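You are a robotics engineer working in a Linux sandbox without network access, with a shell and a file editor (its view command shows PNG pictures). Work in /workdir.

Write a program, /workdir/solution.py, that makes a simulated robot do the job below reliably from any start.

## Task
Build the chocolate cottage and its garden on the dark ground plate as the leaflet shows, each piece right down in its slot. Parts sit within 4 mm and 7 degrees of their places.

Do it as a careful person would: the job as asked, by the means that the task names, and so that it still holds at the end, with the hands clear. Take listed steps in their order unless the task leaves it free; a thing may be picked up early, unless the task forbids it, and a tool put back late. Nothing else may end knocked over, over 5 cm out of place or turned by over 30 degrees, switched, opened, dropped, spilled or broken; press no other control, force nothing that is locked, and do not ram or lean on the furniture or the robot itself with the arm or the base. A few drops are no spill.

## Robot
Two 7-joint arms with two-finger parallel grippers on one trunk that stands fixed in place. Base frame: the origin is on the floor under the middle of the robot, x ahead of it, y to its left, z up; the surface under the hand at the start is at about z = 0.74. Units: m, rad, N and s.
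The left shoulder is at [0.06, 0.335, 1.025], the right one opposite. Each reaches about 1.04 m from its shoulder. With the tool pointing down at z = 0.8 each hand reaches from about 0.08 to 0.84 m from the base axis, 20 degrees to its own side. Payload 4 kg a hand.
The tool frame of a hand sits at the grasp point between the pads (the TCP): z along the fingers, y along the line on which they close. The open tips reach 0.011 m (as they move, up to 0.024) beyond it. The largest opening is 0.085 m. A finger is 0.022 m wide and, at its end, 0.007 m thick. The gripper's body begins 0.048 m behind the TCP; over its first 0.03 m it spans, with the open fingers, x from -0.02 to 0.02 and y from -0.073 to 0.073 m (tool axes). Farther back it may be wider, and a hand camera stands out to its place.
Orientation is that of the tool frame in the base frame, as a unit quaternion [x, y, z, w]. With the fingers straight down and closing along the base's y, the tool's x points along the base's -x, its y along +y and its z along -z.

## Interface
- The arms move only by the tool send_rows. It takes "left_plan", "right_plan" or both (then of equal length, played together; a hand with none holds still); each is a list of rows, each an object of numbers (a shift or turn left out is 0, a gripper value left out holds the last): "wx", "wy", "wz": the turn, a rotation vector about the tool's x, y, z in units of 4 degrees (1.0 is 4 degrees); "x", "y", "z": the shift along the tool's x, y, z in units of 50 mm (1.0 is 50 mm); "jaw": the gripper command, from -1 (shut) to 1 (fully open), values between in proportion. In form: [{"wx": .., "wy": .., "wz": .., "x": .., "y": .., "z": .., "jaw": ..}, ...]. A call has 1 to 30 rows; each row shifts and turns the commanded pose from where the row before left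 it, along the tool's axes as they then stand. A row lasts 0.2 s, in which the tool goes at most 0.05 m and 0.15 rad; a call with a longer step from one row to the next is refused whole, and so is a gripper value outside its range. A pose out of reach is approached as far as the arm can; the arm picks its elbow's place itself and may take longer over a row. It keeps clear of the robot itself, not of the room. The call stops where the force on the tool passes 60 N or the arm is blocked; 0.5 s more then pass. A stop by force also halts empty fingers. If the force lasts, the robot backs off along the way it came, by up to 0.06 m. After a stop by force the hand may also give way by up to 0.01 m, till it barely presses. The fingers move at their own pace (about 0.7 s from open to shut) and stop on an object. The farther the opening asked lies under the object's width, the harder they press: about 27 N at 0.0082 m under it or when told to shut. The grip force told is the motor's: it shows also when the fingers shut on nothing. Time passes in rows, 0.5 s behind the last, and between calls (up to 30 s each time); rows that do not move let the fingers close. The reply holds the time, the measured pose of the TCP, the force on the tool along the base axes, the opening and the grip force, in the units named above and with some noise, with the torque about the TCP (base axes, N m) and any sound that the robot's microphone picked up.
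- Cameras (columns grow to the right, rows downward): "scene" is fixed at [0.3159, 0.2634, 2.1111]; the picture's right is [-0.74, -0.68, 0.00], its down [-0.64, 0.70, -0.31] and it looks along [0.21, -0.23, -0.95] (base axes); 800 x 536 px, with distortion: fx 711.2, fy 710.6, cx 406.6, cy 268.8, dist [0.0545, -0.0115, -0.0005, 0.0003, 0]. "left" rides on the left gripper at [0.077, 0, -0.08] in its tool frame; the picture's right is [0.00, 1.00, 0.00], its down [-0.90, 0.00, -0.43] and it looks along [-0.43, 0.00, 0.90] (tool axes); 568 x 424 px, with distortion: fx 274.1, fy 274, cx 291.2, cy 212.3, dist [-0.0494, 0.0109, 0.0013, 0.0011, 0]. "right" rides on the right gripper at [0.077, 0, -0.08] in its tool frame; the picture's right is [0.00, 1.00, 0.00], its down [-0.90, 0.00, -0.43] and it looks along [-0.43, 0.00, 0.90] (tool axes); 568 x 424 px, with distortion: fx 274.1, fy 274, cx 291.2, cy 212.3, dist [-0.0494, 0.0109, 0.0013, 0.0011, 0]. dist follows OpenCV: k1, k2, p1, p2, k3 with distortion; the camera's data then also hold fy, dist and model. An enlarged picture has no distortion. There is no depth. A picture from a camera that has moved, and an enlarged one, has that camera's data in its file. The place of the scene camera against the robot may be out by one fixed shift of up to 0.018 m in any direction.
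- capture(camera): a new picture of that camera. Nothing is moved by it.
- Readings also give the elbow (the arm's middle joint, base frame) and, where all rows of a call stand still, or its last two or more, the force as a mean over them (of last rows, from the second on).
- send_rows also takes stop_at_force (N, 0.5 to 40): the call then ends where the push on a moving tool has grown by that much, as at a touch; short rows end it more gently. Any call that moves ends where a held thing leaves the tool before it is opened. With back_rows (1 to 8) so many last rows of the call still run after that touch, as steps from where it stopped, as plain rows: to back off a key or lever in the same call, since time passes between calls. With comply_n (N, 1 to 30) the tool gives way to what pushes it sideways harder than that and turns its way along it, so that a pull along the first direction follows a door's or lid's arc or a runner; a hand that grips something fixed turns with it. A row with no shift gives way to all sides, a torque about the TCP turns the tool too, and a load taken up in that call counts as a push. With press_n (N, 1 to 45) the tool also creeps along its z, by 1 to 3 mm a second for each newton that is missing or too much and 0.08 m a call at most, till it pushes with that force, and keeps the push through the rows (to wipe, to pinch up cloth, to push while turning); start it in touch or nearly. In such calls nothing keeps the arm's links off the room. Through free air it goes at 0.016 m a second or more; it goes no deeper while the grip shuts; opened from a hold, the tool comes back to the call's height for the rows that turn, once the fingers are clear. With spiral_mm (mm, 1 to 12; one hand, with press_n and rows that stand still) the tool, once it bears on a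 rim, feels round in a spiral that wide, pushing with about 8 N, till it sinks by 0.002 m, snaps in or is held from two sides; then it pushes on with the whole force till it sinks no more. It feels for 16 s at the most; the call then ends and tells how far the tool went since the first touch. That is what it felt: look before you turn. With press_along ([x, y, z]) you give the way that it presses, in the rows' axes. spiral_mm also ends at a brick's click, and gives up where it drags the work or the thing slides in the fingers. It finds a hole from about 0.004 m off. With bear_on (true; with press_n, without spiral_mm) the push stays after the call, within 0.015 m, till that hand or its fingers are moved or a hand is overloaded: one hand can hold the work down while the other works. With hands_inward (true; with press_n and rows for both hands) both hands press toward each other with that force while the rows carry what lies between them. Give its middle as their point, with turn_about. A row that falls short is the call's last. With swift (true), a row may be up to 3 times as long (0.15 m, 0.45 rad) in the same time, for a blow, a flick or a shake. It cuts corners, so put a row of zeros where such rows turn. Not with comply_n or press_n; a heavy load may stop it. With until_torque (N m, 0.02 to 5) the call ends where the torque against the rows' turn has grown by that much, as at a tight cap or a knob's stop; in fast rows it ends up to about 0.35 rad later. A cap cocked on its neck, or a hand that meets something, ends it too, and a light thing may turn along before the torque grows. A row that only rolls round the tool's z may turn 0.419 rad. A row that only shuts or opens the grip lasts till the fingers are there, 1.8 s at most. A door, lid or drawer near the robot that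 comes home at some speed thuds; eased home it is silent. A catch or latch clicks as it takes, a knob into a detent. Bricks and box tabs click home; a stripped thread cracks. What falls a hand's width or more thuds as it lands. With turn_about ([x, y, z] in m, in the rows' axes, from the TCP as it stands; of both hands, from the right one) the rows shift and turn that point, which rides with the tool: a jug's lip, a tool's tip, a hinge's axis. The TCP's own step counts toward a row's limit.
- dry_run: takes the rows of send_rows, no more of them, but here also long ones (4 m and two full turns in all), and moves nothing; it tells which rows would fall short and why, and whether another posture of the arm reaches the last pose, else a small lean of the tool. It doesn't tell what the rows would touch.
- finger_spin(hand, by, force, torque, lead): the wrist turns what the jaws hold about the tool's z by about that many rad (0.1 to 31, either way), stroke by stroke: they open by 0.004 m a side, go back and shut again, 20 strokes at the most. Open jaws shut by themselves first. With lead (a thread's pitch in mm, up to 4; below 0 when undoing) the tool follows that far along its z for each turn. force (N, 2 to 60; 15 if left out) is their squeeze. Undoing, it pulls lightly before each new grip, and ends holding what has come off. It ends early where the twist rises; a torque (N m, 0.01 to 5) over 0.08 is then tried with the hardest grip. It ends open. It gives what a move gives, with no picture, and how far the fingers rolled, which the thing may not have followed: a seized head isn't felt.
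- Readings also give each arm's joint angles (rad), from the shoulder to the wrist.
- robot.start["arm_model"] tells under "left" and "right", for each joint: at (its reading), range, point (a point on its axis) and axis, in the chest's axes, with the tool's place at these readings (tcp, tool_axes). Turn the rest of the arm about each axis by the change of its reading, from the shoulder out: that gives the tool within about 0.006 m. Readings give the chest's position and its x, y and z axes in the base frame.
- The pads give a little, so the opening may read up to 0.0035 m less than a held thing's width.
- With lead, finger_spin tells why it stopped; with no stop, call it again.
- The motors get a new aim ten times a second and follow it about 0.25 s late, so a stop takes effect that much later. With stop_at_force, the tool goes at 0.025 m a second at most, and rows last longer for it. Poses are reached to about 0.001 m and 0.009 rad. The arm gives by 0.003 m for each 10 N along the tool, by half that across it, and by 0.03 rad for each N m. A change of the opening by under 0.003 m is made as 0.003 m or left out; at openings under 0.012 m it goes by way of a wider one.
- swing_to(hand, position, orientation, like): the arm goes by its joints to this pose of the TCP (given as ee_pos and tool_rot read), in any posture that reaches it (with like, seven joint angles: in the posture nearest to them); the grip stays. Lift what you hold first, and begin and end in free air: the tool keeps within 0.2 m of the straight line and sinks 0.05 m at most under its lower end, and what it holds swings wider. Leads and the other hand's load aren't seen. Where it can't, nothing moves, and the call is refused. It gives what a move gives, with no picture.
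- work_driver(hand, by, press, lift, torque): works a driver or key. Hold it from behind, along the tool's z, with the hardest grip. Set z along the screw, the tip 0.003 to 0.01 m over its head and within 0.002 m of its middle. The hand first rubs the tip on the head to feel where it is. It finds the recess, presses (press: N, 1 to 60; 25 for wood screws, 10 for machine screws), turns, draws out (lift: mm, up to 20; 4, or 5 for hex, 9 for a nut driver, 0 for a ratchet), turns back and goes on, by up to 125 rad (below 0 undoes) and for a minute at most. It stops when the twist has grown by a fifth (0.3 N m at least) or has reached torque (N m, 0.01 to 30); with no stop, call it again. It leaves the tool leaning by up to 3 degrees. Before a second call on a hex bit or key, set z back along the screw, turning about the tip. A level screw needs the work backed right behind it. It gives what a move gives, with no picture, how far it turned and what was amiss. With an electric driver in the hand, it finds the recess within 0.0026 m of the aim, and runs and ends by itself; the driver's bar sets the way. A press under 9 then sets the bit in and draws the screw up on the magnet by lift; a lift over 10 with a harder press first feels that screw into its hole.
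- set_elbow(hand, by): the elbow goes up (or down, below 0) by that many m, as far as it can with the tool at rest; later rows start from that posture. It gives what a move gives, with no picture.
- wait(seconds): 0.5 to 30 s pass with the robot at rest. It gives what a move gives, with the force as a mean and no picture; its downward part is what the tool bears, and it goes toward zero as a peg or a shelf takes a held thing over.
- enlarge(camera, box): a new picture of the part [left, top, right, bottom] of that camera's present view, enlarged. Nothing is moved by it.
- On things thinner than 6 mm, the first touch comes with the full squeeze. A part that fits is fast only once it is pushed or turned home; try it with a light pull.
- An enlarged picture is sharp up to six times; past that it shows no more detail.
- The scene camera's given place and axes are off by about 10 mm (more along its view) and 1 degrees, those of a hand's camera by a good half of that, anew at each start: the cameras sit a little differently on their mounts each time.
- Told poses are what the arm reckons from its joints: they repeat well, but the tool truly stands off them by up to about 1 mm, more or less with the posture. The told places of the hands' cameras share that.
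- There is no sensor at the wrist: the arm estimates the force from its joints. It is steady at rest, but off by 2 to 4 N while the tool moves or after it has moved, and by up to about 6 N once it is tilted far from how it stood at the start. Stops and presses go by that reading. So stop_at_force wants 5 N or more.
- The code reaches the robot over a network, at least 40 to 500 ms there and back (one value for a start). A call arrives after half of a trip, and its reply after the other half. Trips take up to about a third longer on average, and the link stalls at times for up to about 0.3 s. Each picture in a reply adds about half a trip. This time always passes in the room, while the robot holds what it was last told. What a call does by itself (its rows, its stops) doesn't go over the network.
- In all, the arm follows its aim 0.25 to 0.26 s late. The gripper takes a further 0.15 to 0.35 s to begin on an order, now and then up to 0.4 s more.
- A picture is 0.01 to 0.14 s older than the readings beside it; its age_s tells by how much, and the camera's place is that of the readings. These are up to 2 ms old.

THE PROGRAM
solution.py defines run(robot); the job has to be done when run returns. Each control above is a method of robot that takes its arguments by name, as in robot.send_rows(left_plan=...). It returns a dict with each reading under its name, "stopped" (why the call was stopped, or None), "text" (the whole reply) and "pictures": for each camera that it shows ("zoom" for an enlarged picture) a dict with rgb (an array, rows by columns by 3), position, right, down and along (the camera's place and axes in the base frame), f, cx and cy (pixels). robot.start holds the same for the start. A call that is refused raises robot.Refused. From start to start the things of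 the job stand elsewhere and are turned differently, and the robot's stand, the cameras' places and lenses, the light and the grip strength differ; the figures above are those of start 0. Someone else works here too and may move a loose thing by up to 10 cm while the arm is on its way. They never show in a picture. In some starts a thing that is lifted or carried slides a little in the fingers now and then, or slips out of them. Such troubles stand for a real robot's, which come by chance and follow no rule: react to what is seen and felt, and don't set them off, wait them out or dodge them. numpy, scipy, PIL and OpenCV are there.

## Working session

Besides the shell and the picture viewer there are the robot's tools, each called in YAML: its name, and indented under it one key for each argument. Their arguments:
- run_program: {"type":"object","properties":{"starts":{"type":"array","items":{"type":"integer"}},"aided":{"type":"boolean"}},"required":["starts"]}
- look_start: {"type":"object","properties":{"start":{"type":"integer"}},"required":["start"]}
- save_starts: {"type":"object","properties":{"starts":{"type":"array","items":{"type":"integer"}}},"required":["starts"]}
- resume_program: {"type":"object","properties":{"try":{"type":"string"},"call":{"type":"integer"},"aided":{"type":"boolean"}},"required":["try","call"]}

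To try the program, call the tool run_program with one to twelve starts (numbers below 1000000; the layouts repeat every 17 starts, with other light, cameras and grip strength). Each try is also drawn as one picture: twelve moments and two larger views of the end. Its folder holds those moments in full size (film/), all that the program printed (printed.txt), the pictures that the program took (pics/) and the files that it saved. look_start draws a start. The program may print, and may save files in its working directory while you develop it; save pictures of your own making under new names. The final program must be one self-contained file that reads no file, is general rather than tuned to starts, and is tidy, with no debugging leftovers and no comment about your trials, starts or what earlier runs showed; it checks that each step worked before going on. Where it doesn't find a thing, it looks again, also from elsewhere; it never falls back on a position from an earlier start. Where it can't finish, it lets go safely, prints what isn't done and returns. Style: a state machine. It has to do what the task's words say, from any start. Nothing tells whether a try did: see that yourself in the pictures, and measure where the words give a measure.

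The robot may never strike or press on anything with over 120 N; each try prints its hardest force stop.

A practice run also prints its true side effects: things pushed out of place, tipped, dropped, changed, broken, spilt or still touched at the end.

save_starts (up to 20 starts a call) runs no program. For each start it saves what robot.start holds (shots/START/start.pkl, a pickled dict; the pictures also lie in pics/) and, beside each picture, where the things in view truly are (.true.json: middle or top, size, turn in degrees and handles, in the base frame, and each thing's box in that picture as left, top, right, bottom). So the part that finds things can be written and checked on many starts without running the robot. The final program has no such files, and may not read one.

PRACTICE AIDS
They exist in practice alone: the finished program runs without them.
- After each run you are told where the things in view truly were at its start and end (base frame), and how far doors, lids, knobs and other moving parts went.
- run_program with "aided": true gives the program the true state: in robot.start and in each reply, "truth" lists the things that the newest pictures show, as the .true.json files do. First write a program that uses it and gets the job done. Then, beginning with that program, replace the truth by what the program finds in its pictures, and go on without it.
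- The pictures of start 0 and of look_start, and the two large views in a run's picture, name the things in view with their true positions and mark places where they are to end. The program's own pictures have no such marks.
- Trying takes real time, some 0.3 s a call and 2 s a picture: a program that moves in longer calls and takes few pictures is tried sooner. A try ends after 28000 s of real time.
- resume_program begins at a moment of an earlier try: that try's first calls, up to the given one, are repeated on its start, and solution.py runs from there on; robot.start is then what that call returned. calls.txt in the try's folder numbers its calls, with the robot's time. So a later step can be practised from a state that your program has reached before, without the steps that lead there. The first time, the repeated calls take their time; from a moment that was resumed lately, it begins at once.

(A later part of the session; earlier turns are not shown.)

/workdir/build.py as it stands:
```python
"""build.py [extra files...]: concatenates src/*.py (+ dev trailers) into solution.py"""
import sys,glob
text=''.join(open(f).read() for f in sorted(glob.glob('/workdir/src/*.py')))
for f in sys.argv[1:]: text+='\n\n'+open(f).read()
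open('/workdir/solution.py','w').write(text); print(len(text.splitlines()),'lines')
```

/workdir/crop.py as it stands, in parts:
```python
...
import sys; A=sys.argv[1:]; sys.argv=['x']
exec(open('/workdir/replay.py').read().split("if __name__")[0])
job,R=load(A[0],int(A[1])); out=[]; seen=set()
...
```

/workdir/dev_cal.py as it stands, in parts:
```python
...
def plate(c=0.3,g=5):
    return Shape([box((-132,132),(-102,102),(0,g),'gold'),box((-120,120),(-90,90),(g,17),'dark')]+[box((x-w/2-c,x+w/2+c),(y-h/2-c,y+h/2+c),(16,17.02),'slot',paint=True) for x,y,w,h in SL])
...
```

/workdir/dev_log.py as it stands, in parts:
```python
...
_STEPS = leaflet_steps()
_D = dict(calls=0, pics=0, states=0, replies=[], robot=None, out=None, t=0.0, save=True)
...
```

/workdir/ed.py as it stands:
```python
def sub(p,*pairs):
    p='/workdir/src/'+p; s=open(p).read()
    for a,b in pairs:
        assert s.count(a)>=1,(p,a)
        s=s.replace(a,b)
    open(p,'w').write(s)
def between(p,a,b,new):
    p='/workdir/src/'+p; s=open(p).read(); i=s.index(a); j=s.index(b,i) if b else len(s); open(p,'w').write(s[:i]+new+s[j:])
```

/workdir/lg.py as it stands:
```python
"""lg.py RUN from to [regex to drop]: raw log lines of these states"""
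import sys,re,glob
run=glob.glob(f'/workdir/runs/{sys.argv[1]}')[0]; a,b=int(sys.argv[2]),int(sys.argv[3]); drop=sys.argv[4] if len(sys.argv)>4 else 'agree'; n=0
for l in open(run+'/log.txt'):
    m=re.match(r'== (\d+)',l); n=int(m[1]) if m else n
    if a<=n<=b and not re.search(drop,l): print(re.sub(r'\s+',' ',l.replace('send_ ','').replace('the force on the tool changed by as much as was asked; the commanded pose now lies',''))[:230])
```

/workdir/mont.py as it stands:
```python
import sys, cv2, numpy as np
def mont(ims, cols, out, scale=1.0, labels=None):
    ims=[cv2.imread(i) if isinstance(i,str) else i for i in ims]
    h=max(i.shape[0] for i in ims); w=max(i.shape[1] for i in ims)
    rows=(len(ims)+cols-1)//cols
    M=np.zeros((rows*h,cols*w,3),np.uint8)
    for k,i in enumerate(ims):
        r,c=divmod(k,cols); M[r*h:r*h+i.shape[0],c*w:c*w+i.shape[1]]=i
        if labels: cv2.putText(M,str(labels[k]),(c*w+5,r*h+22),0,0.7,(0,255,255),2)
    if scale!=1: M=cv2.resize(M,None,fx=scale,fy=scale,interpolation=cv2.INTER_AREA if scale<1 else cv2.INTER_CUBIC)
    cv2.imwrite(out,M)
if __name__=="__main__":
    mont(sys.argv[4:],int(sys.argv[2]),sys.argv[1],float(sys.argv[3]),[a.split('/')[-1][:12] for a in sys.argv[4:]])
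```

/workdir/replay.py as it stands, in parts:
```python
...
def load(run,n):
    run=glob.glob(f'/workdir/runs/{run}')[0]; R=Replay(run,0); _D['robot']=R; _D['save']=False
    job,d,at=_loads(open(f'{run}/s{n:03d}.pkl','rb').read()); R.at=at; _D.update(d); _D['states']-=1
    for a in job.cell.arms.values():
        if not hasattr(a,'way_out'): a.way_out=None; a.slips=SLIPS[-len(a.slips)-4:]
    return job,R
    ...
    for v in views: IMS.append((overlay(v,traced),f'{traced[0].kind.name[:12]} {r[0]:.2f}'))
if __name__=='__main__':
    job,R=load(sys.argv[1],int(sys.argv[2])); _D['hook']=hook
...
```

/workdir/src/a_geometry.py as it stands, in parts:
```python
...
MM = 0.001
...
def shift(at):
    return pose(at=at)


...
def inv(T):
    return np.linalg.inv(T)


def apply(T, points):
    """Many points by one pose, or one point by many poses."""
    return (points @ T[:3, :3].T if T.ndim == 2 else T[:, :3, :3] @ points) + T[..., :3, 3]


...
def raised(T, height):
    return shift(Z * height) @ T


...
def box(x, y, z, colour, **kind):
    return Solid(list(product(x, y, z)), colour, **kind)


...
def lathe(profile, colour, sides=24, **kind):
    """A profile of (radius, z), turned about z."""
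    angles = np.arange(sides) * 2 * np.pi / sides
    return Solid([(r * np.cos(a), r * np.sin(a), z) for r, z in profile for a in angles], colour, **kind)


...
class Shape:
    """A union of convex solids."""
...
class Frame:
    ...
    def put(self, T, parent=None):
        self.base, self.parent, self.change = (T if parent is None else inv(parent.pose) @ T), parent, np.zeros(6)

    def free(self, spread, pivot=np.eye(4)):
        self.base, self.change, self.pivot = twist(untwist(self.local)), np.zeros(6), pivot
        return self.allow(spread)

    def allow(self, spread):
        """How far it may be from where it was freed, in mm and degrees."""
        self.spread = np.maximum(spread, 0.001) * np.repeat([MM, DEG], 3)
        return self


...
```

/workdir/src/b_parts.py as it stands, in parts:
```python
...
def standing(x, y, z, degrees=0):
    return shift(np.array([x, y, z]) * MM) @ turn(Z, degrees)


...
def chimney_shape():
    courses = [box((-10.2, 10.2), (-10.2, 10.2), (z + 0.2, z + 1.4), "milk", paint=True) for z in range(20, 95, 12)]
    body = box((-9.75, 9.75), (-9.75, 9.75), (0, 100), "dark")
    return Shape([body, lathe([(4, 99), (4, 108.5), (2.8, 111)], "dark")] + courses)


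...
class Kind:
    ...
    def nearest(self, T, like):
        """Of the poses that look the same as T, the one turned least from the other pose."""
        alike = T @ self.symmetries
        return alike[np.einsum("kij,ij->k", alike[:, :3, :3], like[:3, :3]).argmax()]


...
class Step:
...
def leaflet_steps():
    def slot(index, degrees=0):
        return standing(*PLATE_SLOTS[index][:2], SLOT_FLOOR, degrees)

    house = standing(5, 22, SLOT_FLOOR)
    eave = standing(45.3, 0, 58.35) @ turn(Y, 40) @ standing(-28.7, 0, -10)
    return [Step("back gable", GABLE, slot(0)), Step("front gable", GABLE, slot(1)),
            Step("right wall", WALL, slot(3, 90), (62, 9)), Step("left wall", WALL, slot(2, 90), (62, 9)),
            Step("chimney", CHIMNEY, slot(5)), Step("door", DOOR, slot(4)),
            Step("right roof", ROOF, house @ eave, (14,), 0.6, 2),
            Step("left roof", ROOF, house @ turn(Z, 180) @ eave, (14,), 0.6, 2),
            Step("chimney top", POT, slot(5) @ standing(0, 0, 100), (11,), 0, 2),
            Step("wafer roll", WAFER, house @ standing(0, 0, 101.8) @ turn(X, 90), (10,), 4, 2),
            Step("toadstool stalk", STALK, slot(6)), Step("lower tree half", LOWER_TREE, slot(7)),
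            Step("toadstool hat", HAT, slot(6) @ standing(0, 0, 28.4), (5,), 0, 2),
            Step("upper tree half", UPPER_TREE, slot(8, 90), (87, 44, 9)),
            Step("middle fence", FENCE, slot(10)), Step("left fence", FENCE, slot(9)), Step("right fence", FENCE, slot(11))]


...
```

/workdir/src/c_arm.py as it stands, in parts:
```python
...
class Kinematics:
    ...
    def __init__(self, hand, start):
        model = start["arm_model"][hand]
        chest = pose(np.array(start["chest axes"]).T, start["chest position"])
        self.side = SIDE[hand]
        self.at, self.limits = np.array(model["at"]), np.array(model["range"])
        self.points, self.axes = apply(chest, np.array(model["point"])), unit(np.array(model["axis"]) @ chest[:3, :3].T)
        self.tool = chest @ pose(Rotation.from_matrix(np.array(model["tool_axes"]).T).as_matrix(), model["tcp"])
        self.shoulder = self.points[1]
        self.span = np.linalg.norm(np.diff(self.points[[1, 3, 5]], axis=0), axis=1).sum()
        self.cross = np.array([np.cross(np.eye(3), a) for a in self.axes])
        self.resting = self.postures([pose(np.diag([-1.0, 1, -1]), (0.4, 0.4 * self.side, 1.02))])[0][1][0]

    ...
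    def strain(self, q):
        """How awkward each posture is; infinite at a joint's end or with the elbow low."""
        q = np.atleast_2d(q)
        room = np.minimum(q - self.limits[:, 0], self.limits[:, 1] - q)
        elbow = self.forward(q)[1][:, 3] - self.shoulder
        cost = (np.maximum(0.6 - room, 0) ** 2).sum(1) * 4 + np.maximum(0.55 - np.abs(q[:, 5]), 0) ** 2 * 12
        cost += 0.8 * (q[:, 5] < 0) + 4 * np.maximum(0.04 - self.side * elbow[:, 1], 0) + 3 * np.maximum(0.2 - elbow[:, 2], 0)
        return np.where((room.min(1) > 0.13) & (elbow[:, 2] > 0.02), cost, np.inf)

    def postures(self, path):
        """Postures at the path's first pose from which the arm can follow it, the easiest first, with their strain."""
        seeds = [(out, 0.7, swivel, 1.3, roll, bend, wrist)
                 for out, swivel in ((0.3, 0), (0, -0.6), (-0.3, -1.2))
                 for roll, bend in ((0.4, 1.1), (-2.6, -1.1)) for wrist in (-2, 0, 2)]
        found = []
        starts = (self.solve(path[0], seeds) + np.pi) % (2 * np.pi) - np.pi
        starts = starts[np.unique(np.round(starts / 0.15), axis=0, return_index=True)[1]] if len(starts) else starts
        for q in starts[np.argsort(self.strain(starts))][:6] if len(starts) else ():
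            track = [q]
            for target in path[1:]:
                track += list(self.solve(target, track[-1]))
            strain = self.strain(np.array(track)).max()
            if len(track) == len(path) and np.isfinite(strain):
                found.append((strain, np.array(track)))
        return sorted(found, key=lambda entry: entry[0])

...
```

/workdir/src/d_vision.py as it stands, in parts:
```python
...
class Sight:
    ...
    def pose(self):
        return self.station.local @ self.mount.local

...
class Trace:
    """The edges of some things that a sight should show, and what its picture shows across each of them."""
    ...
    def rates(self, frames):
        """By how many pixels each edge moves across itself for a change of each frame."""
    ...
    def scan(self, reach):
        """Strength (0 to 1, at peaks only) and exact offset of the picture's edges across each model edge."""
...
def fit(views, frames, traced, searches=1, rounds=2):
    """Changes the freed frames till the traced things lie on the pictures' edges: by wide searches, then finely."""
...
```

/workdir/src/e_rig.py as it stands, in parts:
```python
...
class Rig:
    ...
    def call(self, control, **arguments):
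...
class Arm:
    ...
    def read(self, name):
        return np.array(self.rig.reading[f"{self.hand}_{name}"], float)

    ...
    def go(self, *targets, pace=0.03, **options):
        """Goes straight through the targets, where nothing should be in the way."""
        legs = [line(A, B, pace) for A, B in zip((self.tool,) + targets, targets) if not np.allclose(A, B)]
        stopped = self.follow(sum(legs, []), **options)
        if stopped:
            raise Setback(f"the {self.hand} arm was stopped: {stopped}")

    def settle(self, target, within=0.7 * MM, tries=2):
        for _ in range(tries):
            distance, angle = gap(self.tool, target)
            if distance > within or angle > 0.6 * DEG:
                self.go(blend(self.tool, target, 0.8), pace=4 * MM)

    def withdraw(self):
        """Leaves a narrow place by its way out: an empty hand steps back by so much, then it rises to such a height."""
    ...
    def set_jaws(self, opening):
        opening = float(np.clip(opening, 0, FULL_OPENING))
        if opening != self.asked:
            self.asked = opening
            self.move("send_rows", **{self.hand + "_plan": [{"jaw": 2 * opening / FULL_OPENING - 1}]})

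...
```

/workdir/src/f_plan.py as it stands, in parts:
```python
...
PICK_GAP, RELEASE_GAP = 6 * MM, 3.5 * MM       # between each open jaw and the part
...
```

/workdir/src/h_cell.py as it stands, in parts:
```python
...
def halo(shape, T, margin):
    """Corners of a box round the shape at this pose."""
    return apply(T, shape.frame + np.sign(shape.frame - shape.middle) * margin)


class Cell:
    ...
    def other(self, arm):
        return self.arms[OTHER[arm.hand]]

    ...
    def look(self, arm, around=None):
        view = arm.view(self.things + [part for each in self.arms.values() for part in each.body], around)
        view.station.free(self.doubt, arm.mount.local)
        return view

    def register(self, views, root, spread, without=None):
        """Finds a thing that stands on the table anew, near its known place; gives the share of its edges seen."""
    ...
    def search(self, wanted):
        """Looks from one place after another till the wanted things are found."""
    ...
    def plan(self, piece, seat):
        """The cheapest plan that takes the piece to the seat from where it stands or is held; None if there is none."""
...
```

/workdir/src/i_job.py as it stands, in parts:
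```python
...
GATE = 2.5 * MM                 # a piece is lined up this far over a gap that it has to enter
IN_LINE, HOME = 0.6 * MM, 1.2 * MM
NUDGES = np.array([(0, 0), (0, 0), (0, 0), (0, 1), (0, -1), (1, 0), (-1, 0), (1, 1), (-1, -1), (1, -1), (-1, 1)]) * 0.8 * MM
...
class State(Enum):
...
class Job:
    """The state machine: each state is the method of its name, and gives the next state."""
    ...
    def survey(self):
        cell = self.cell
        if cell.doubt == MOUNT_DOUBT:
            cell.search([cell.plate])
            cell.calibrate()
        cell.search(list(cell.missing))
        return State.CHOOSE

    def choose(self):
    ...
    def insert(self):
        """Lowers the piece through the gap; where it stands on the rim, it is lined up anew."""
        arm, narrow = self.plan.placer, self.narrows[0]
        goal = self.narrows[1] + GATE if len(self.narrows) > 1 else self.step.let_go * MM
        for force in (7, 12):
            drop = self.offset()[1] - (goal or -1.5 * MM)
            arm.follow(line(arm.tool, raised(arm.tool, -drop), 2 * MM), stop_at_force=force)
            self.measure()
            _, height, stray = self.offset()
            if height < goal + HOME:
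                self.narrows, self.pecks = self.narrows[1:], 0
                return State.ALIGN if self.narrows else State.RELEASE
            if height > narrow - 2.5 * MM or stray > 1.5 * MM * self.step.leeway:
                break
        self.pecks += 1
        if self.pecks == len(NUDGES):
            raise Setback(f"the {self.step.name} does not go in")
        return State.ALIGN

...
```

View /workdir/v/m.png

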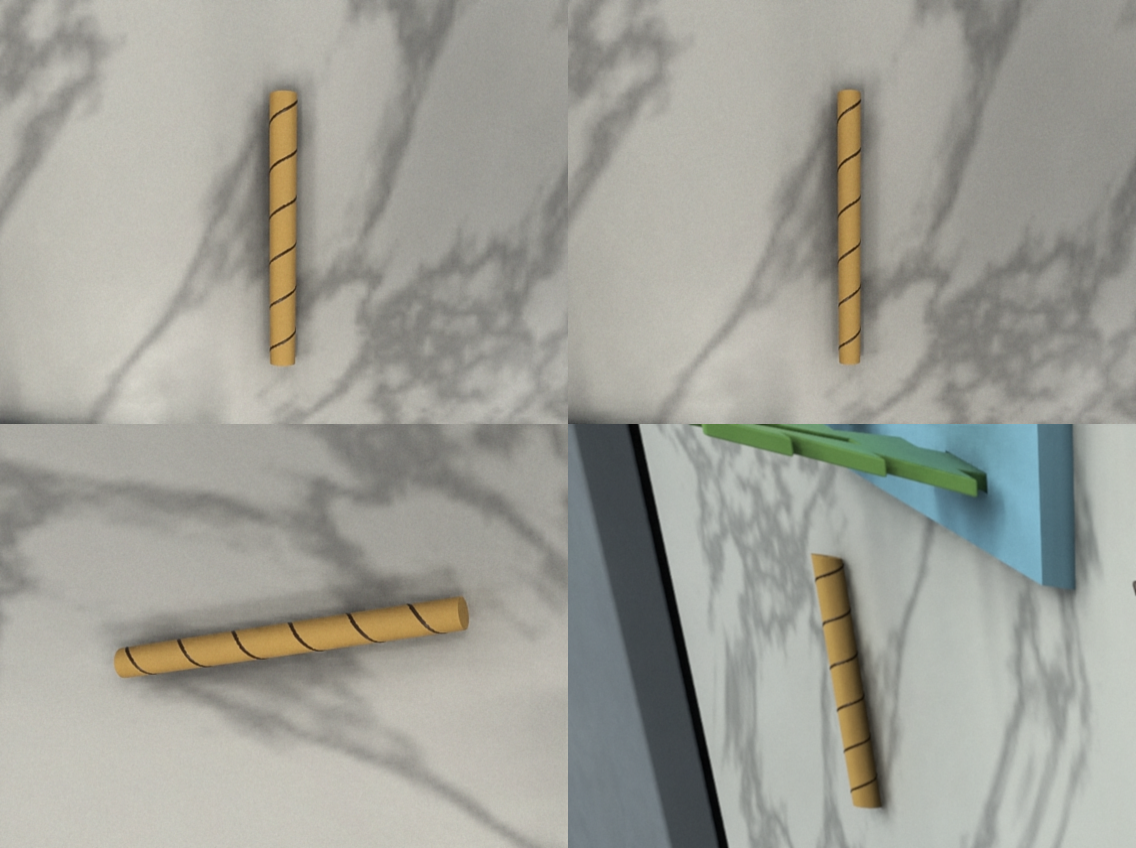

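```bash
cd /workdir && python3 - <<'E'
from ed import *
sub('c_arm.py',
('''        self.resting = self.postures(''','''        self.shunned = []
        self.resting = self.postures('''),
('''        """How awkward each posture is; infinite at a joint's end or with the elbow low."""''',
 '''        """How awkward each posture is; infinite at a joint's end, with the wrist flipped or with the elbow low."""'''),
('''np.maximum(0.55 - np.abs(q[:, 5]), 0) ** 2 * 12
        cost += 0.8 * (q[:, 5] < 0) + 4 * np.maximum(0.04 - self.side * elbow[:, 1], 0) + 3 * np.maximum(0.2 - elbow[:, 2], 0)
        return np.where((room.min(1) > 0.13) & (elbow[:, 2] > 0.02), cost, np.inf)''',
'''np.maximum(0.55 - q[:, 5], 0) ** 2 * 12
        cost += 4 * np.maximum(0.04 - self.side * elbow[:, 1], 0) + 3 * np.maximum(0.2 - elbow[:, 2], 0)
        cost += sum(1.2 * (np.abs(q - shunned).max(1) < 0.25) for shunned in self.shunned)
        return np.where((room.min(1) > 0.13) & (q[:, 5] > 0.15) & (elbow[:, 2] > 0.02), cost, np.inf)'''),
('''        seeds = [(out, 0.7, swivel, 1.3, roll, bend, wrist)
                 for out, swivel in ((0.3, 0), (0, -0.6), (-0.3, -1.2))
                 for roll, bend in ((0.4, 1.1), (-2.6, -1.1)) for wrist in (-2, 0, 2)]''',
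'''        seeds = [(out, 0.7, swivel, 1.3, roll, 1.1, wrist) for out, swivel in ((0.3, 0), (0, -0.6), (-0.3, -1.2))
                 for roll in (-0.6, 1.2) for wrist in (-2, 0, 2)]'''))
sub('b_parts.py',
('''(z + 0.2, z + 1.4), "milk", paint=True) for z in range(20, 95, 12)]
    body = box((-9.75, 9.75), (-9.75, 9.75), (0, 100), "dark")
    return Shape([body, lathe([(4, 99), (4, 108.5), (2.8, 111)], "dark")] + courses)''',
'''(z + 0.2, z + 1.4), "milk", paint=True) for z in range(21, 96, 12)]
    body = box((-9.75, 9.75), (-9.75, 9.75), (0.8, 101), "dark")
    return Shape([body, lathe([(4, 99), (4, 109), (2.8, 111.5)], "dark")] + courses)'''),
('slot(5) @ standing(0, 0, 100)','slot(5) @ standing(0, 0, 101)')) if False else None
E
grep -n "def chimney_shape" -A4 src/a_geometry.py src/b_parts.py | head; grep -n "TRUE" runs/014_start*/log.txt | grep -i "chimney" | cut -c1-150; grep -n "AT chimney" runs/014_start*/log.txt | cut -c1-150
```

```text
src/b_parts.py:50:def chimney_shape():
src/b_parts.py-51-    courses = [box((-10.2, 10.2), (-10.2, 10.2), (z + 0.2, z + 1.4), "milk", paint=True) for z in range(20, 95, 12)]
src/b_parts.py-52-    body = box((-9.75, 9.75), (-9.75, 9.75), (0, 100), "dark")
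src/b_parts.py-53-    return Shape([body, lathe([(4, 99), (4, 108.5), (2.8, 111)], "dark")] + courses)
src/b_parts.py-54-
runs/014_start0/log.txt:375:    TRUE chocolate chimney [711. 220. 799.] -82.0 0
runs/014_start0/log.txt:465:    TRUE chocolate chimney [ 755. -152.  803.] -95.0 0
runs/014_start1/log.txt:331:    TRUE chocolate chimney [678. 210. 799.] -93.0 0
runs/014_start1/log.txt:379:    TRUE chocolate chimney [775. -83. 803.] -154.0 0
runs/014_start1/log.txt:601:    TRUE chimney top [785. 319. 749.] -68.0 0
runs/014_start2/log.txt:352:    TRUE chocolate chimney [701. 199. 799.] -81.0 0
runs/014_start2/log.txt:424:    TRUE chocolate chimney [ 745. -122.  803.] -85.0 0
runs/014_start3/log.txt:395:    TRUE chocolate chimney [681. 201. 799.] -86.0 0
runs/014_start3/log.txt:447:    TRUE chocolate chimney [ 788. -119.  803.] -79.0 0
runs/014_start4/log.txt:360:    TRUE chocolate chimney [691. 208. 799.] -88.0 0
runs/014_start4/log.txt:1453:    TRUE chocolate chimney [ 734. -101.  803.] -99.0 0
runs/014_start5/log.txt:397:    TRUE chocolate chimney [741. 241. 799.] -75.0 0
runs/014_start5/log.txt:486:    TRUE chocolate chimney [ 685. -122.  803.] -105.0 0
runs/014_start0/log.txt:374:    AT chimney [709.7 219.5 799.3] yaw -81.9 tilt 0.0
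runs/014_start0/log.txt:463:    AT chimney [ 754.1 -151.5  803.5] yaw -5.5 tilt 0.2
runs/014_start0/log.txt:464:    SEAT chimney [ 0.07  0.2   0.16 -0.12  0.17 -0.12]
runs/014_start1/log.txt:330:    AT chimney [677.9 208.4 800. ] yaw -93.3 tilt 0.0
runs/014_start1/log.txt:377:    AT chimney [775.2 -82.5 803.9] yaw -64.7 tilt 0.1
runs/014_start1/log.txt:378:    SEAT chimney [-0.04 -0.05 -0.06 -0.03 -0.04 -0.2 ]
runs/014_start1/log.txt:600:    AT chimney top [784.9 318.1 749.6] yaw -0.8 tilt 0.0
runs/014_start1/log.txt:678:    AT chimney top [774.8 -84.  857.9] yaw 145.7 tilt 0.1
runs/014_start1/log.txt:679:    SEAT chimney top [-0.05 -0.17  0.39 -0.02 -0.05  0.  ]
runs/014_start2/log.txt:351:    AT chimney [700.1 197.3 799.9] yaw -80.4 tilt 0.0
runs/014_start2/log.txt:422:    AT chimney [ 743.4 -122.2  804.2] yaw 5.1 tilt 0.1
runs/014_start2/log.txt:423:    SEAT chimney [-0.22  0.02  0.24 -0.03  0.14 -0.02]
runs/014_start3/log.txt:394:    AT chimney [681.5 200.6 799.1] yaw -85.9 tilt 0.0
runs/014_start3/log.txt:445:    AT chimney [ 788.  -118.1  803.2] yaw 11.0 tilt 0.0
runs/014_start3/log.txt:446:    SEAT chimney [-0.11  0.07  0.06 -0.01  0.03 -0.06]
runs/014_start4/log.txt:359:    AT chimney [691.9 208.1 799.8] yaw -88.0 tilt 0.0
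runs/014_start4/log.txt:1451:    AT chimney [735.1 -99.5 803.9] yaw -9.4 tilt 0.0
runs/014_start4/log.txt:1452:    SEAT chimney [ 0.33  0.06  0.1  -0.02  0.02  0.02]
runs/014_start4/log.txt:1674:    AT chimney top [928.  228.1 749.4] yaw -0.0 tilt 0.0
runs/014_start4/log.txt:1721:    AT chimney top [ 734.8 -100.1  857.8] yaw 140.6 tilt 0.1
runs/014_start4/log.txt:1722:    SEAT chimney top [-0.42 -0.07  0.39 -0.   -0.09 -0.  ]
runs/014_start5/log.txt:396:    AT chimney [741.8 241.6 799.3] yaw -74.5 tilt 0.0
runs/014_start5/log.txt:484:    AT chimney [ 685.  -121.2  803.7] yaw -15.0 tilt 0.1
runs/014_start5/log.txt:485:    SEAT chimney [ 0.18  0.23  0.33 -0.08 -0.03 -0.19]
```

```bash
cd /workdir && cat > /tmp/t10.py <<'E'
import sys,re; A=sys.argv[1:]; sys.argv=['x']
exec(open('/workdir/replay.py').read().split("if __name__")[0])
log=lambda *a:None
for s in (0,1,2,3,5):
    run=f'014_start{s}'
    L=open(f'/workdir/runs/{run}/log.txt').read()
    n=int(re.findall(r'== (\d+) RELEASE \[chimney\]',L)[-1])+1
    job,R=load(run,n); cell,piece,arm=job.cell,job.plan.piece,job.plan.placer
    views=[cell.look(each, halo(piece.shape, piece.pose, 0.04)) for each in (arm, cell.other(arm))]
    cell.register(views, cell.plate, 2, without=piece)
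    seat=piece.kind.nearest(cell.plate.pose@_STEPS[4].seat,piece.pose); piece.put(seat,cell.plate)
    fit(views,[piece.free((0.6,0.6,0.001,0.4,0.4,1))],[piece])
    for v in views:
        tr=Trace(v,[piece]); st,off=tr.scan(6); k=st.argmax(1); o=off[np.arange(len(k)),k]; w=st.max(1)
        rate=tr.rates([piece.allow((1,1,1,1,1,1))])[:,2]*MM
        z=apply(inv(piece.pose),tr.points)[:,2]/MM; out=[]
        for zz in np.unique(np.round(z[np.abs(rate)>0.5],1)):
            m=(np.abs(z-zz)<0.06)&(np.abs(rate)>0.5)&(w>0.1)
            if m.sum()>2: out.append(f'{zz:.1f}:{np.median(o[m]/rate[m]):+.1f}({m.sum()})')
        print(s,' '.join(out))
E
python3 /tmp/t10.py
```

```text
0 
0 20.2:+0.2(6) 21.4:+1.3(4) 32.2:+0.3(6) 33.4:+1.1(7) 44.2:+0.3(6) 45.4:+1.1(6) 56.2:+0.2(5) 57.4:+1.0(6) 68.2:+0.4(5) 69.4:+0.9(7) 80.2:+0.4(6) 81.4:+1.0(7) 92.2:+0.4(5) 93.4:+0.9(8) 100.0:+0.5(8)
1 
1 20.2:+3.0(6) 21.4:-0.8(5) 32.2:+2.8(7) 33.4:-0.8(6) 44.2:+2.7(7) 45.4:-0.8(7) 56.2:+2.6(7) 57.4:-0.7(6) 68.2:-0.3(7) 69.4:-0.7(6) 80.2:+2.4(7) 81.4:-0.5(5) 92.2:-0.1(5) 93.4:-0.6(7) 100.0:+0.5(12)
2 
2 20.2:+0.7(5) 21.4:+1.8(6) 32.2:+0.6(6) 33.4:+0.8(6) 44.2:+0.7(5) 45.4:+1.7(7) 56.2:+0.6(5) 57.4:+1.5(6) 68.2:+0.6(5) 69.4:+1.5(7) 80.2:+0.6(4) 81.4:+1.2(7) 92.2:+0.7(4) 93.4:+1.4(7) 100.0:+1.0(10)
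3 
3 44.2:+0.3(3) 56.2:+2.8(8) 57.4:-0.1(6) 68.2:+2.7(7) 69.4:-0.1(5) 80.2:+2.6(6) 81.4:-0.2(7) 92.2:-0.4(4) 93.4:-0.1(5) 100.0:+0.8(10)
5 
5 21.4:+1.3(5) 32.2:+0.6(3) 33.4:+1.2(5) 44.2:+0.6(5) 45.4:+1.1(4) 56.2:+0.6(5) 57.4:+1.0(5) 68.2:+0.5(5) 69.4:+1.0(5) 80.2:+0.6(5) 81.4:+1.1(5) 92.2:+0.6(5) 93.4:+0.9(5) 100.0:+0.6(8)
```

```bash
cd /workdir && python3 lg.py 014_start4 36 121 'agree|^ +[0-9]+ ' | grep -v "^==" | cut -c1-150 | awk 'NR<=30 || NR%4==0' | head -64; grep -h MEASURE runs/014_start[01235]/log.txt | python3 -c "
import sys,re,numpy as np
v=np.array([[float(x) for x in re.search(r'inhand \[(.*?)\]',l)[1].split()] for l in sys.stdin]); np.set_printoptions(precision=2,suppress=True)
print(len(v)); print(np.percentile(np.abs(v),[50,90,97,100],axis=0))"
```

```text
 MEASURE h -0.0 stray 0.30 off [-0.03 0.28 -0.02 -0.09 0.15 0.01] inhand [-0.28 0.37 -0.14 0.03 0.06 0.07] plate [707.55 -16.77 -99.54] 
 AT side wall [734. 8. 779.8] yaw 170.6 tilt 0.0 
 SEAT left wall [ 0.01 0.17 -0.05 -0.01 -0. 0.14] 
 TRUE chocolate side wall [734. 7. 779.] -10.0 0 
 PLAN 1.3 left w20 tilt 30 back 0 rise 72 -> left w20 tilt 30 back 0 rise 116 cpu 3.9 
 AT chimney [691.9 208.1 799.8] yaw -88.0 tilt 0.0 
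 TRUE chocolate chimney [691. 208. 799.] -88.0 0 
 MEASURE h 117.8 stray 2.18 off [ -0.66 2.05 117.83 0.27 0.11 -0.13] inhand [-1.34 0.19 -1.69 -0.1 0.06 0.14] plate [707.36 -17.24 -99.53] 
 MEASURE h 11.5 stray 0.43 off [-0.14 -0.36 11.48 -0.03 -0.23 -0.17] inhand [-1.31 0.12 -1.7 -0.08 0.06 0.18] plate [707.6 -17.11 -99.54] 
 MEASURE h 1.3 stray 0.25 off [ 0.15 0.17 1.33 0.22 0.02 -0.09] inhand [-1.33 0.15 -1.68 -0.1 0.1 0.15] plate [707.52 -17.22 -99.57] 
 MEASURE h 1.3 stray 0.26 off [ 0.22 0.1 1.33 0.15 -0.19 -0.09] inhand [-1.32 0.15 -1.7 -0.08 0.08 0.17] plate [707.38 -17.15 -99.57] 
 MEASURE h 6.4 stray 0.56 off [ 0.16 0.52 6.41 0.17 0.08 -0.12] inhand [-1.33 0.14 -1.69 -0.09 0.12 0.16] plate [707.47 -17.15 -99.56] 
 MEASURE h 11.4 stray 0.77 off [ 0.09 0.74 11.4 0.24 0.16 -0.13] inhand [-1.34 0.15 -1.63 -0.09 0.05 0.15] plate [707.38 -17.08 -99.54] 
 MEASURE h 1.3 stray 0.10 off [ 0.07 0.03 1.29 0.01 0.12 -0.11] inhand [-1.34 0.16 -1.69 -0.08 0.11 0.16] plate [707.44 -17.16 -99.54] 
 MEASURE h 1.4 stray 0.35 off [ 0.18 -0.26 1.4 -0.03 0.13 -0.14] inhand [-1.33 0.16 -1.72 -0.07 0.14 0.17] plate [707.4 -17.12 -99.55] 
 MEASURE h 6.3 stray 0.28 off [ 0.1 -0.22 6.28 -0.14 0.23 -0.16] inhand [-1.35 0.16 -1.69 -0.06 0.12 0.17] plate [707.6 -17.25 -99.56] 
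 MEASURE h 11.4 stray 0.92 off [-0.8 0.29 11.4 0.28 0.06 0.32] inhand [-1.32 0.23 -1.69 -0.05 0.04 0.19] plate [707.49 -17.2 -99.55] 
 MEASURE h 11.2 stray 0.82 off [ 0.44 0.65 11.15 -0.11 -0.28 -0.13] inhand [-1.29 0.13 -1.65 -0.09 0.03 0.15] plate [707.53 -17.24 -99.55] 
 MEASURE h 1.3 stray 0.68 off [ 0.63 -0.13 1.3 -0.11 -0.35 -0.14] inhand [-1.34 0.15 -1.68 -0.08 0.12 0.16] plate [707.51 -17.17 -99.55] 
 MEASURE h 1.2 stray 0.77 off [ 0.7 -0.22 1.23 -0.05 -0.35 -0.13] inhand [-1.34 0.15 -1.68 -0.08 0.12 0.17] plate [707.45 -17.19 -99.55] 
 MEASURE h 5.8 stray 0.41 off [-0.09 0.36 5.84 -0.12 -0.33 -0.17] inhand [-1.33 0.18 -1.69 -0.06 0.12 0.18] plate [707.47 -17.17 -99.52] 
 MEASURE h 11.2 stray 0.34 off [-0.28 0.01 11.18 -0.12 0.39 0.34] inhand [-1.35 0.18 -1.67 -0.06 0.04 0.19] plate [707.59 -17.18 -99.55] 
 MEASURE h 8.1 stray 0.41 off [-0.33 -0.08 8.11 -0.14 0.4 0.33] inhand [-1.34 0.14 -1.68 -0.06 0.03 0.17] plate [707.55 -17.1 -99.52] 
 MEASURE h 12.1 stray 0.47 off [ 0.41 0.16 12.11 0.24 0.06 -0.13] inhand [-1.36 0.18 -1.7 -0.06 0.05 0.15] plate [707.59 -17.23 -99.56] 
 MEASURE h 1.4 stray 1.02 off [ 0.88 0.44 1.36 0.19 0.04 -0.15] inhand [-1.31 0.16 -1.7 -0.07 0.06 0.16] plate [707.61 -17.17 -99.55] 
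 MEASURE h 1.3 stray 1.07 off [ 0.97 0.37 1.32 0.22 -0.03 -0.13] inhand [-1.31 0.18 -1.69 -0.06 0.07 0.18] plate [707.61 -17.17 -99.55] 
 MEASURE h 8.5 stray 0.68 off [ 0.14 0.64 8.52 -0. 0.09 -0.11] inhand [-1.34 0.17 -1.69 -0.06 0.08 0.17] plate [707.67 -17.24 -99.55] 
 MEASURE h 11.2 stray 1.28 off [-1.03 -0.69 11.24 -0.12 0.26 -0.17] inhand [-1.31 0.18 -1.66 -0.03 0.05 0.18] plate [707.69 -17.29 -99.54] 
 MEASURE h 11.5 stray 0.80 off [ 0.16 0.72 11.54 0.29 -0.09 0.33] inhand [-1.32 0.16 -1.65 -0.06 0.06 0.18] plate [707.7 -17.38 -99.57] 
 MEASURE h 1.3 stray 0.93 off [ 0.6 0.59 1.35 0.21 -0.13 0.38] inhand [-1.34 0.17 -1.71 -0.05 0.08 0.19] plate [707.6 -17.35 -99.55] 
 MEASURE h 6.8 stray 0.37 off [ 0.04 -0.33 6.79 -0.09 -0.07 -0.17] inhand [-1.37 0.16 -1.7 -0.1 0.06 0.16] plate [707.59 -17.33 -99.54] 
 MEASURE h 6.0 stray 0.71 off [-0.52 0.44 5.98 -0.02 0.07 -0.12] inhand [-1.38 0.16 -1.7 -0.07 0.01 0.17] plate [707.5 -17.35 -99.55] 
 MEASURE h 11.9 stray 0.14 off [ 0.12 -0.01 11.95 -0.06 0.02 -0.08] inhand [-1.31 0.15 -1.65 -0.08 0.05 0.15] plate [707.5 -17.32 -99.56] 
 MEASURE h 11.6 stray 1.38 off [-1.28 0.34 11.58 0.28 0.19 0.29] inhand [-1.35 0.19 -1.67 -0.06 0.07 0.18] plate [707.58 -17.32 -99.58] 
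 MEASURE h 1.3 stray 0.59 off [-0.49 -0.26 1.31 0.18 0.16 -0.19] inhand [-1.34 0.16 -1.7 -0.07 0.12 0.17] plate [707.38 -17.31 -99.56] 
 MEASURE h 116.6 stray 2.81 off [ -2.47 -1.12 116.7 -1.53 2.22 -0.43] inhand [ 0.45 0.11 -0.73 -1.7 -2.34 -0.64] plate [707.34 -17.35 -99.54] 
 MEASURE h 11.5 stray 0.24 off [-0.18 -0.13 11.47 -0.1 0.03 0.08] inhand [ 0.71 0.26 -1. -1.45 -2.14 -0.51] plate [707.57 -17.41 -99.57] 
 MEASURE h 10.9 stray 0.65 off [-0.43 0.36 10.89 0.05 0.17 -0.39] inhand [ 0.73 0.16 -0.97 -1.37 -2.21 -0.47] plate [707.47 -17.38 -99.57] 
 MEASURE h 11.0 stray 0.44 off [-0.26 -0.33 11.02 0.05 -0.37 0.04] inhand [ 0.78 -0.02 -1.03 -1.11 -2.04 -0.28] plate [707.52 -17.42 -99.6 ] 
 MEASURE h 10.9 stray 1.18 off [-0.53 1.06 10.87 0.11 0.18 -0. ] inhand [ 0.69 0.14 -0.92 -1.07 -2.08 -0.19] plate [707.62 -17.47 -99.58] 
 MEASURE h 11.0 stray 0.26 off [ 0.22 0.12 10.96 -0.06 -0.26 -0.03] inhand [ 0.71 0.18 -0.81 -1.05 -2. -0.16] plate [707.45 -17.35 -99.55] 
 MEASURE h 2.0 stray 1.55 off [-1.32 -0.74 1.99 -0.01 0.52 -0.15] inhand [ 0.55 0.16 -0.81 -1.04 -2.04 -0.15] plate [707.52 -17.46 -99.56] 
 MEASURE h 10.3 stray 0.87 off [ 0.28 -0.75 10.27 -0.09 -0.16 -0.31] inhand [ 0.41 0.06 -0.48 -0.94 -1.89 -0.16] plate [707.81 -17.34 -99.46] 
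 MEASURE h 11.8 stray 1.04 off [-1.02 0.02 11.77 0.19 0.3 0.15] inhand [ 0.05 0.06 0.01 -0.02 -0.05 0.01] plate [707.81 -17.28 -99.45] 
 MEASURE h 10.4 stray 0.11 off [ 0.09 -0.01 10.35 -0.07 -0.05 0.12] inhand [ 0.07 0.11 -0.01 0.02 -0.03 0.06] plate [707.9 -17.18 -99.45] 
 MEASURE h 10.2 stray 0.58 off [-0.12 -0.49 10.23 -0.03 -0.09 -0.38] inhand [ 0.02 0.06 0.03 0.07 -0.02 0.08] plate [707.9 -17.26 -99.45] 
 MEASURE h 10.8 stray 0.79 off [ 0.72 -0.31 10.83 -0.11 -0.2 -0.04] inhand [-0.03 0.07 0.03 0.09 -0.03 0.1 ] plate [707.9 -17.29 -99.45] 
 MEASURE h 10.4 stray 0.66 off [-0.49 0.44 10.35 0.22 0.11 -0. ] inhand [-0.04 0.02 0.1 0.12 0.09 0.09] plate [708.02 -17.21 -99.43] 
 MEASURE h 10.3 stray 0.54 off [-0.02 -0.54 10.28 -0.14 0.3 -0.02] inhand [-0.04 -0. 0.15 0.17 0.09 0.12] plate [707.82 -17.28 -99.46] 
 MEASURE h 8.2 stray 1.04 off [-0.79 -0.67 8.19 -0.38 0.35 -0.04] inhand [-0.13 -0.02 0.21 0.19 -0.24 0.17] plate [707.97 -17.27 -99.45] 
 SETBACK the chimney does not go in 
 MEASURE h 1.2 stray 0.49 off [ 0.23 -0.36 1.23 -0.31 -0.05 -0.29] inhand [-0.01 -0.14 0.23 0.46 1.21 0.28] plate [707.83 -17.2 -99.43] 
 TRUE chocolate chimney [ 734. -101. 803.] -99.0 0 
165
[[0.61 0.35 0.36 0.17 0.21 0.16]
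 [1.43 1.14 1.35 0.44 0.5  0.58]
 [1.94 1.26 1.63 0.71 0.9  0.73]
 [2.18 1.61 2.65 1.09 1.44 0.77]]
```

```bash
cd /workdir && python3 - <<'E'
from ed import *
sub('b_parts.py',
('''(z + 0.2, z + 1.4), "milk", paint=True) for z in range(20, 95, 12)]
    body = box((-9.75, 9.75), (-9.75, 9.75), (0, 100), "dark")''',
'''(z, z + 1.3), "milk", paint=True) for z in range(21, 96, 12)]
    body = box((-9.75, 9.75), (-9.75, 9.75), (0, 100.7), "dark")'''),
('slot(5) @ standing(0, 0, 100)','slot(5) @ standing(0, 0, 100.7)'))
sub('i_job.py',
('IN_LINE, HOME = 0.6 * MM, 1.2 * MM','IN_LINE = 0.6 * MM\nPUSHES = ((7, 1.3 * MM), (12, 2.5 * MM))        # force, and how near to its goal it has to bring the piece'),
('for force in (7, 12):','for force, home in PUSHES:'),('goal + HOME','goal + home'))
E
cat > /tmp/exp4.py <<'E'
def run(robot):
    _D["robot"], _D["out"], _D["save"] = robot, open("log.txt", "w"), False
    job = Job(robot); cell = job.cell
    job.survey()
    for name, asks in (("wafer roll", (10.6, 10.6, 10.3, 10.3, 10, 10, 10, 9.7, 9.7, 9.7, 9.4, 9.4, 9.4, 10, 10.3)), ("chimney top", (17.2, 16.8, 16.4, 16.4, 16, 16, 15.5, 15.5, 15, 15, 16.4)),
                       ("toadstool hat", (36.5, 36, 35.5, 35, 35, 34.5, 34.5, 34, 34, 33.5, 33.5, 35))):
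        job.steps = [s for s in _STEPS if s.name == name]
        st = job.choose()
        while st is not State.PICK:
            st = getattr(job, st.name.lower())()
        piece, arm, way = job.plan.piece, job.plan.picker, job.plan.pick
        tool = way.tool(piece.kind, piece.pose); off = tool @ shift(-way.back * Z)
        arm.set_jaws(way.width + 2 * PICK_GAP); arm.go(raised(off, way.rise)); arm.way_out = way.back, tool[2, 3] + way.rise
        arm.go(raised(off, 0.012 * (not way.back)), tool, pace=4 * MM, stop_at_force=10); arm.settle(tool)
        out = []
        for k, a in enumerate(asks):
            arm.set_jaws(way.width + (12 if k % 2 else 4.5) * MM); z0 = arm.tool[2, 3]; arm.set_jaws(a * MM)
            o1, f1, z1 = arm.opening, arm.read("gripper_force"), arm.tool[2, 3]
            cell.rig.call("wait", seconds=0.5)
            out.append(f"{a}:{o1/MM:.1f}/{float(f1):.1f},{arm.opening/MM:.1f}/{float(arm.read('gripper_force')):.1f}" + (f"z{(z1-z0)/MM:+.1f}" if abs(z1 - z0) > 0.4 * MM else ""))
        print(name, "tilt %.0f" % np.degrees(np.arccos(-tool[2, 2])), " ".join(out))
        arm.set_jaws(way.width + 12 * MM); arm.withdraw()
E
python3 build.py dev_log.py /tmp/exp4.py
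```

```text
2193 lines
```

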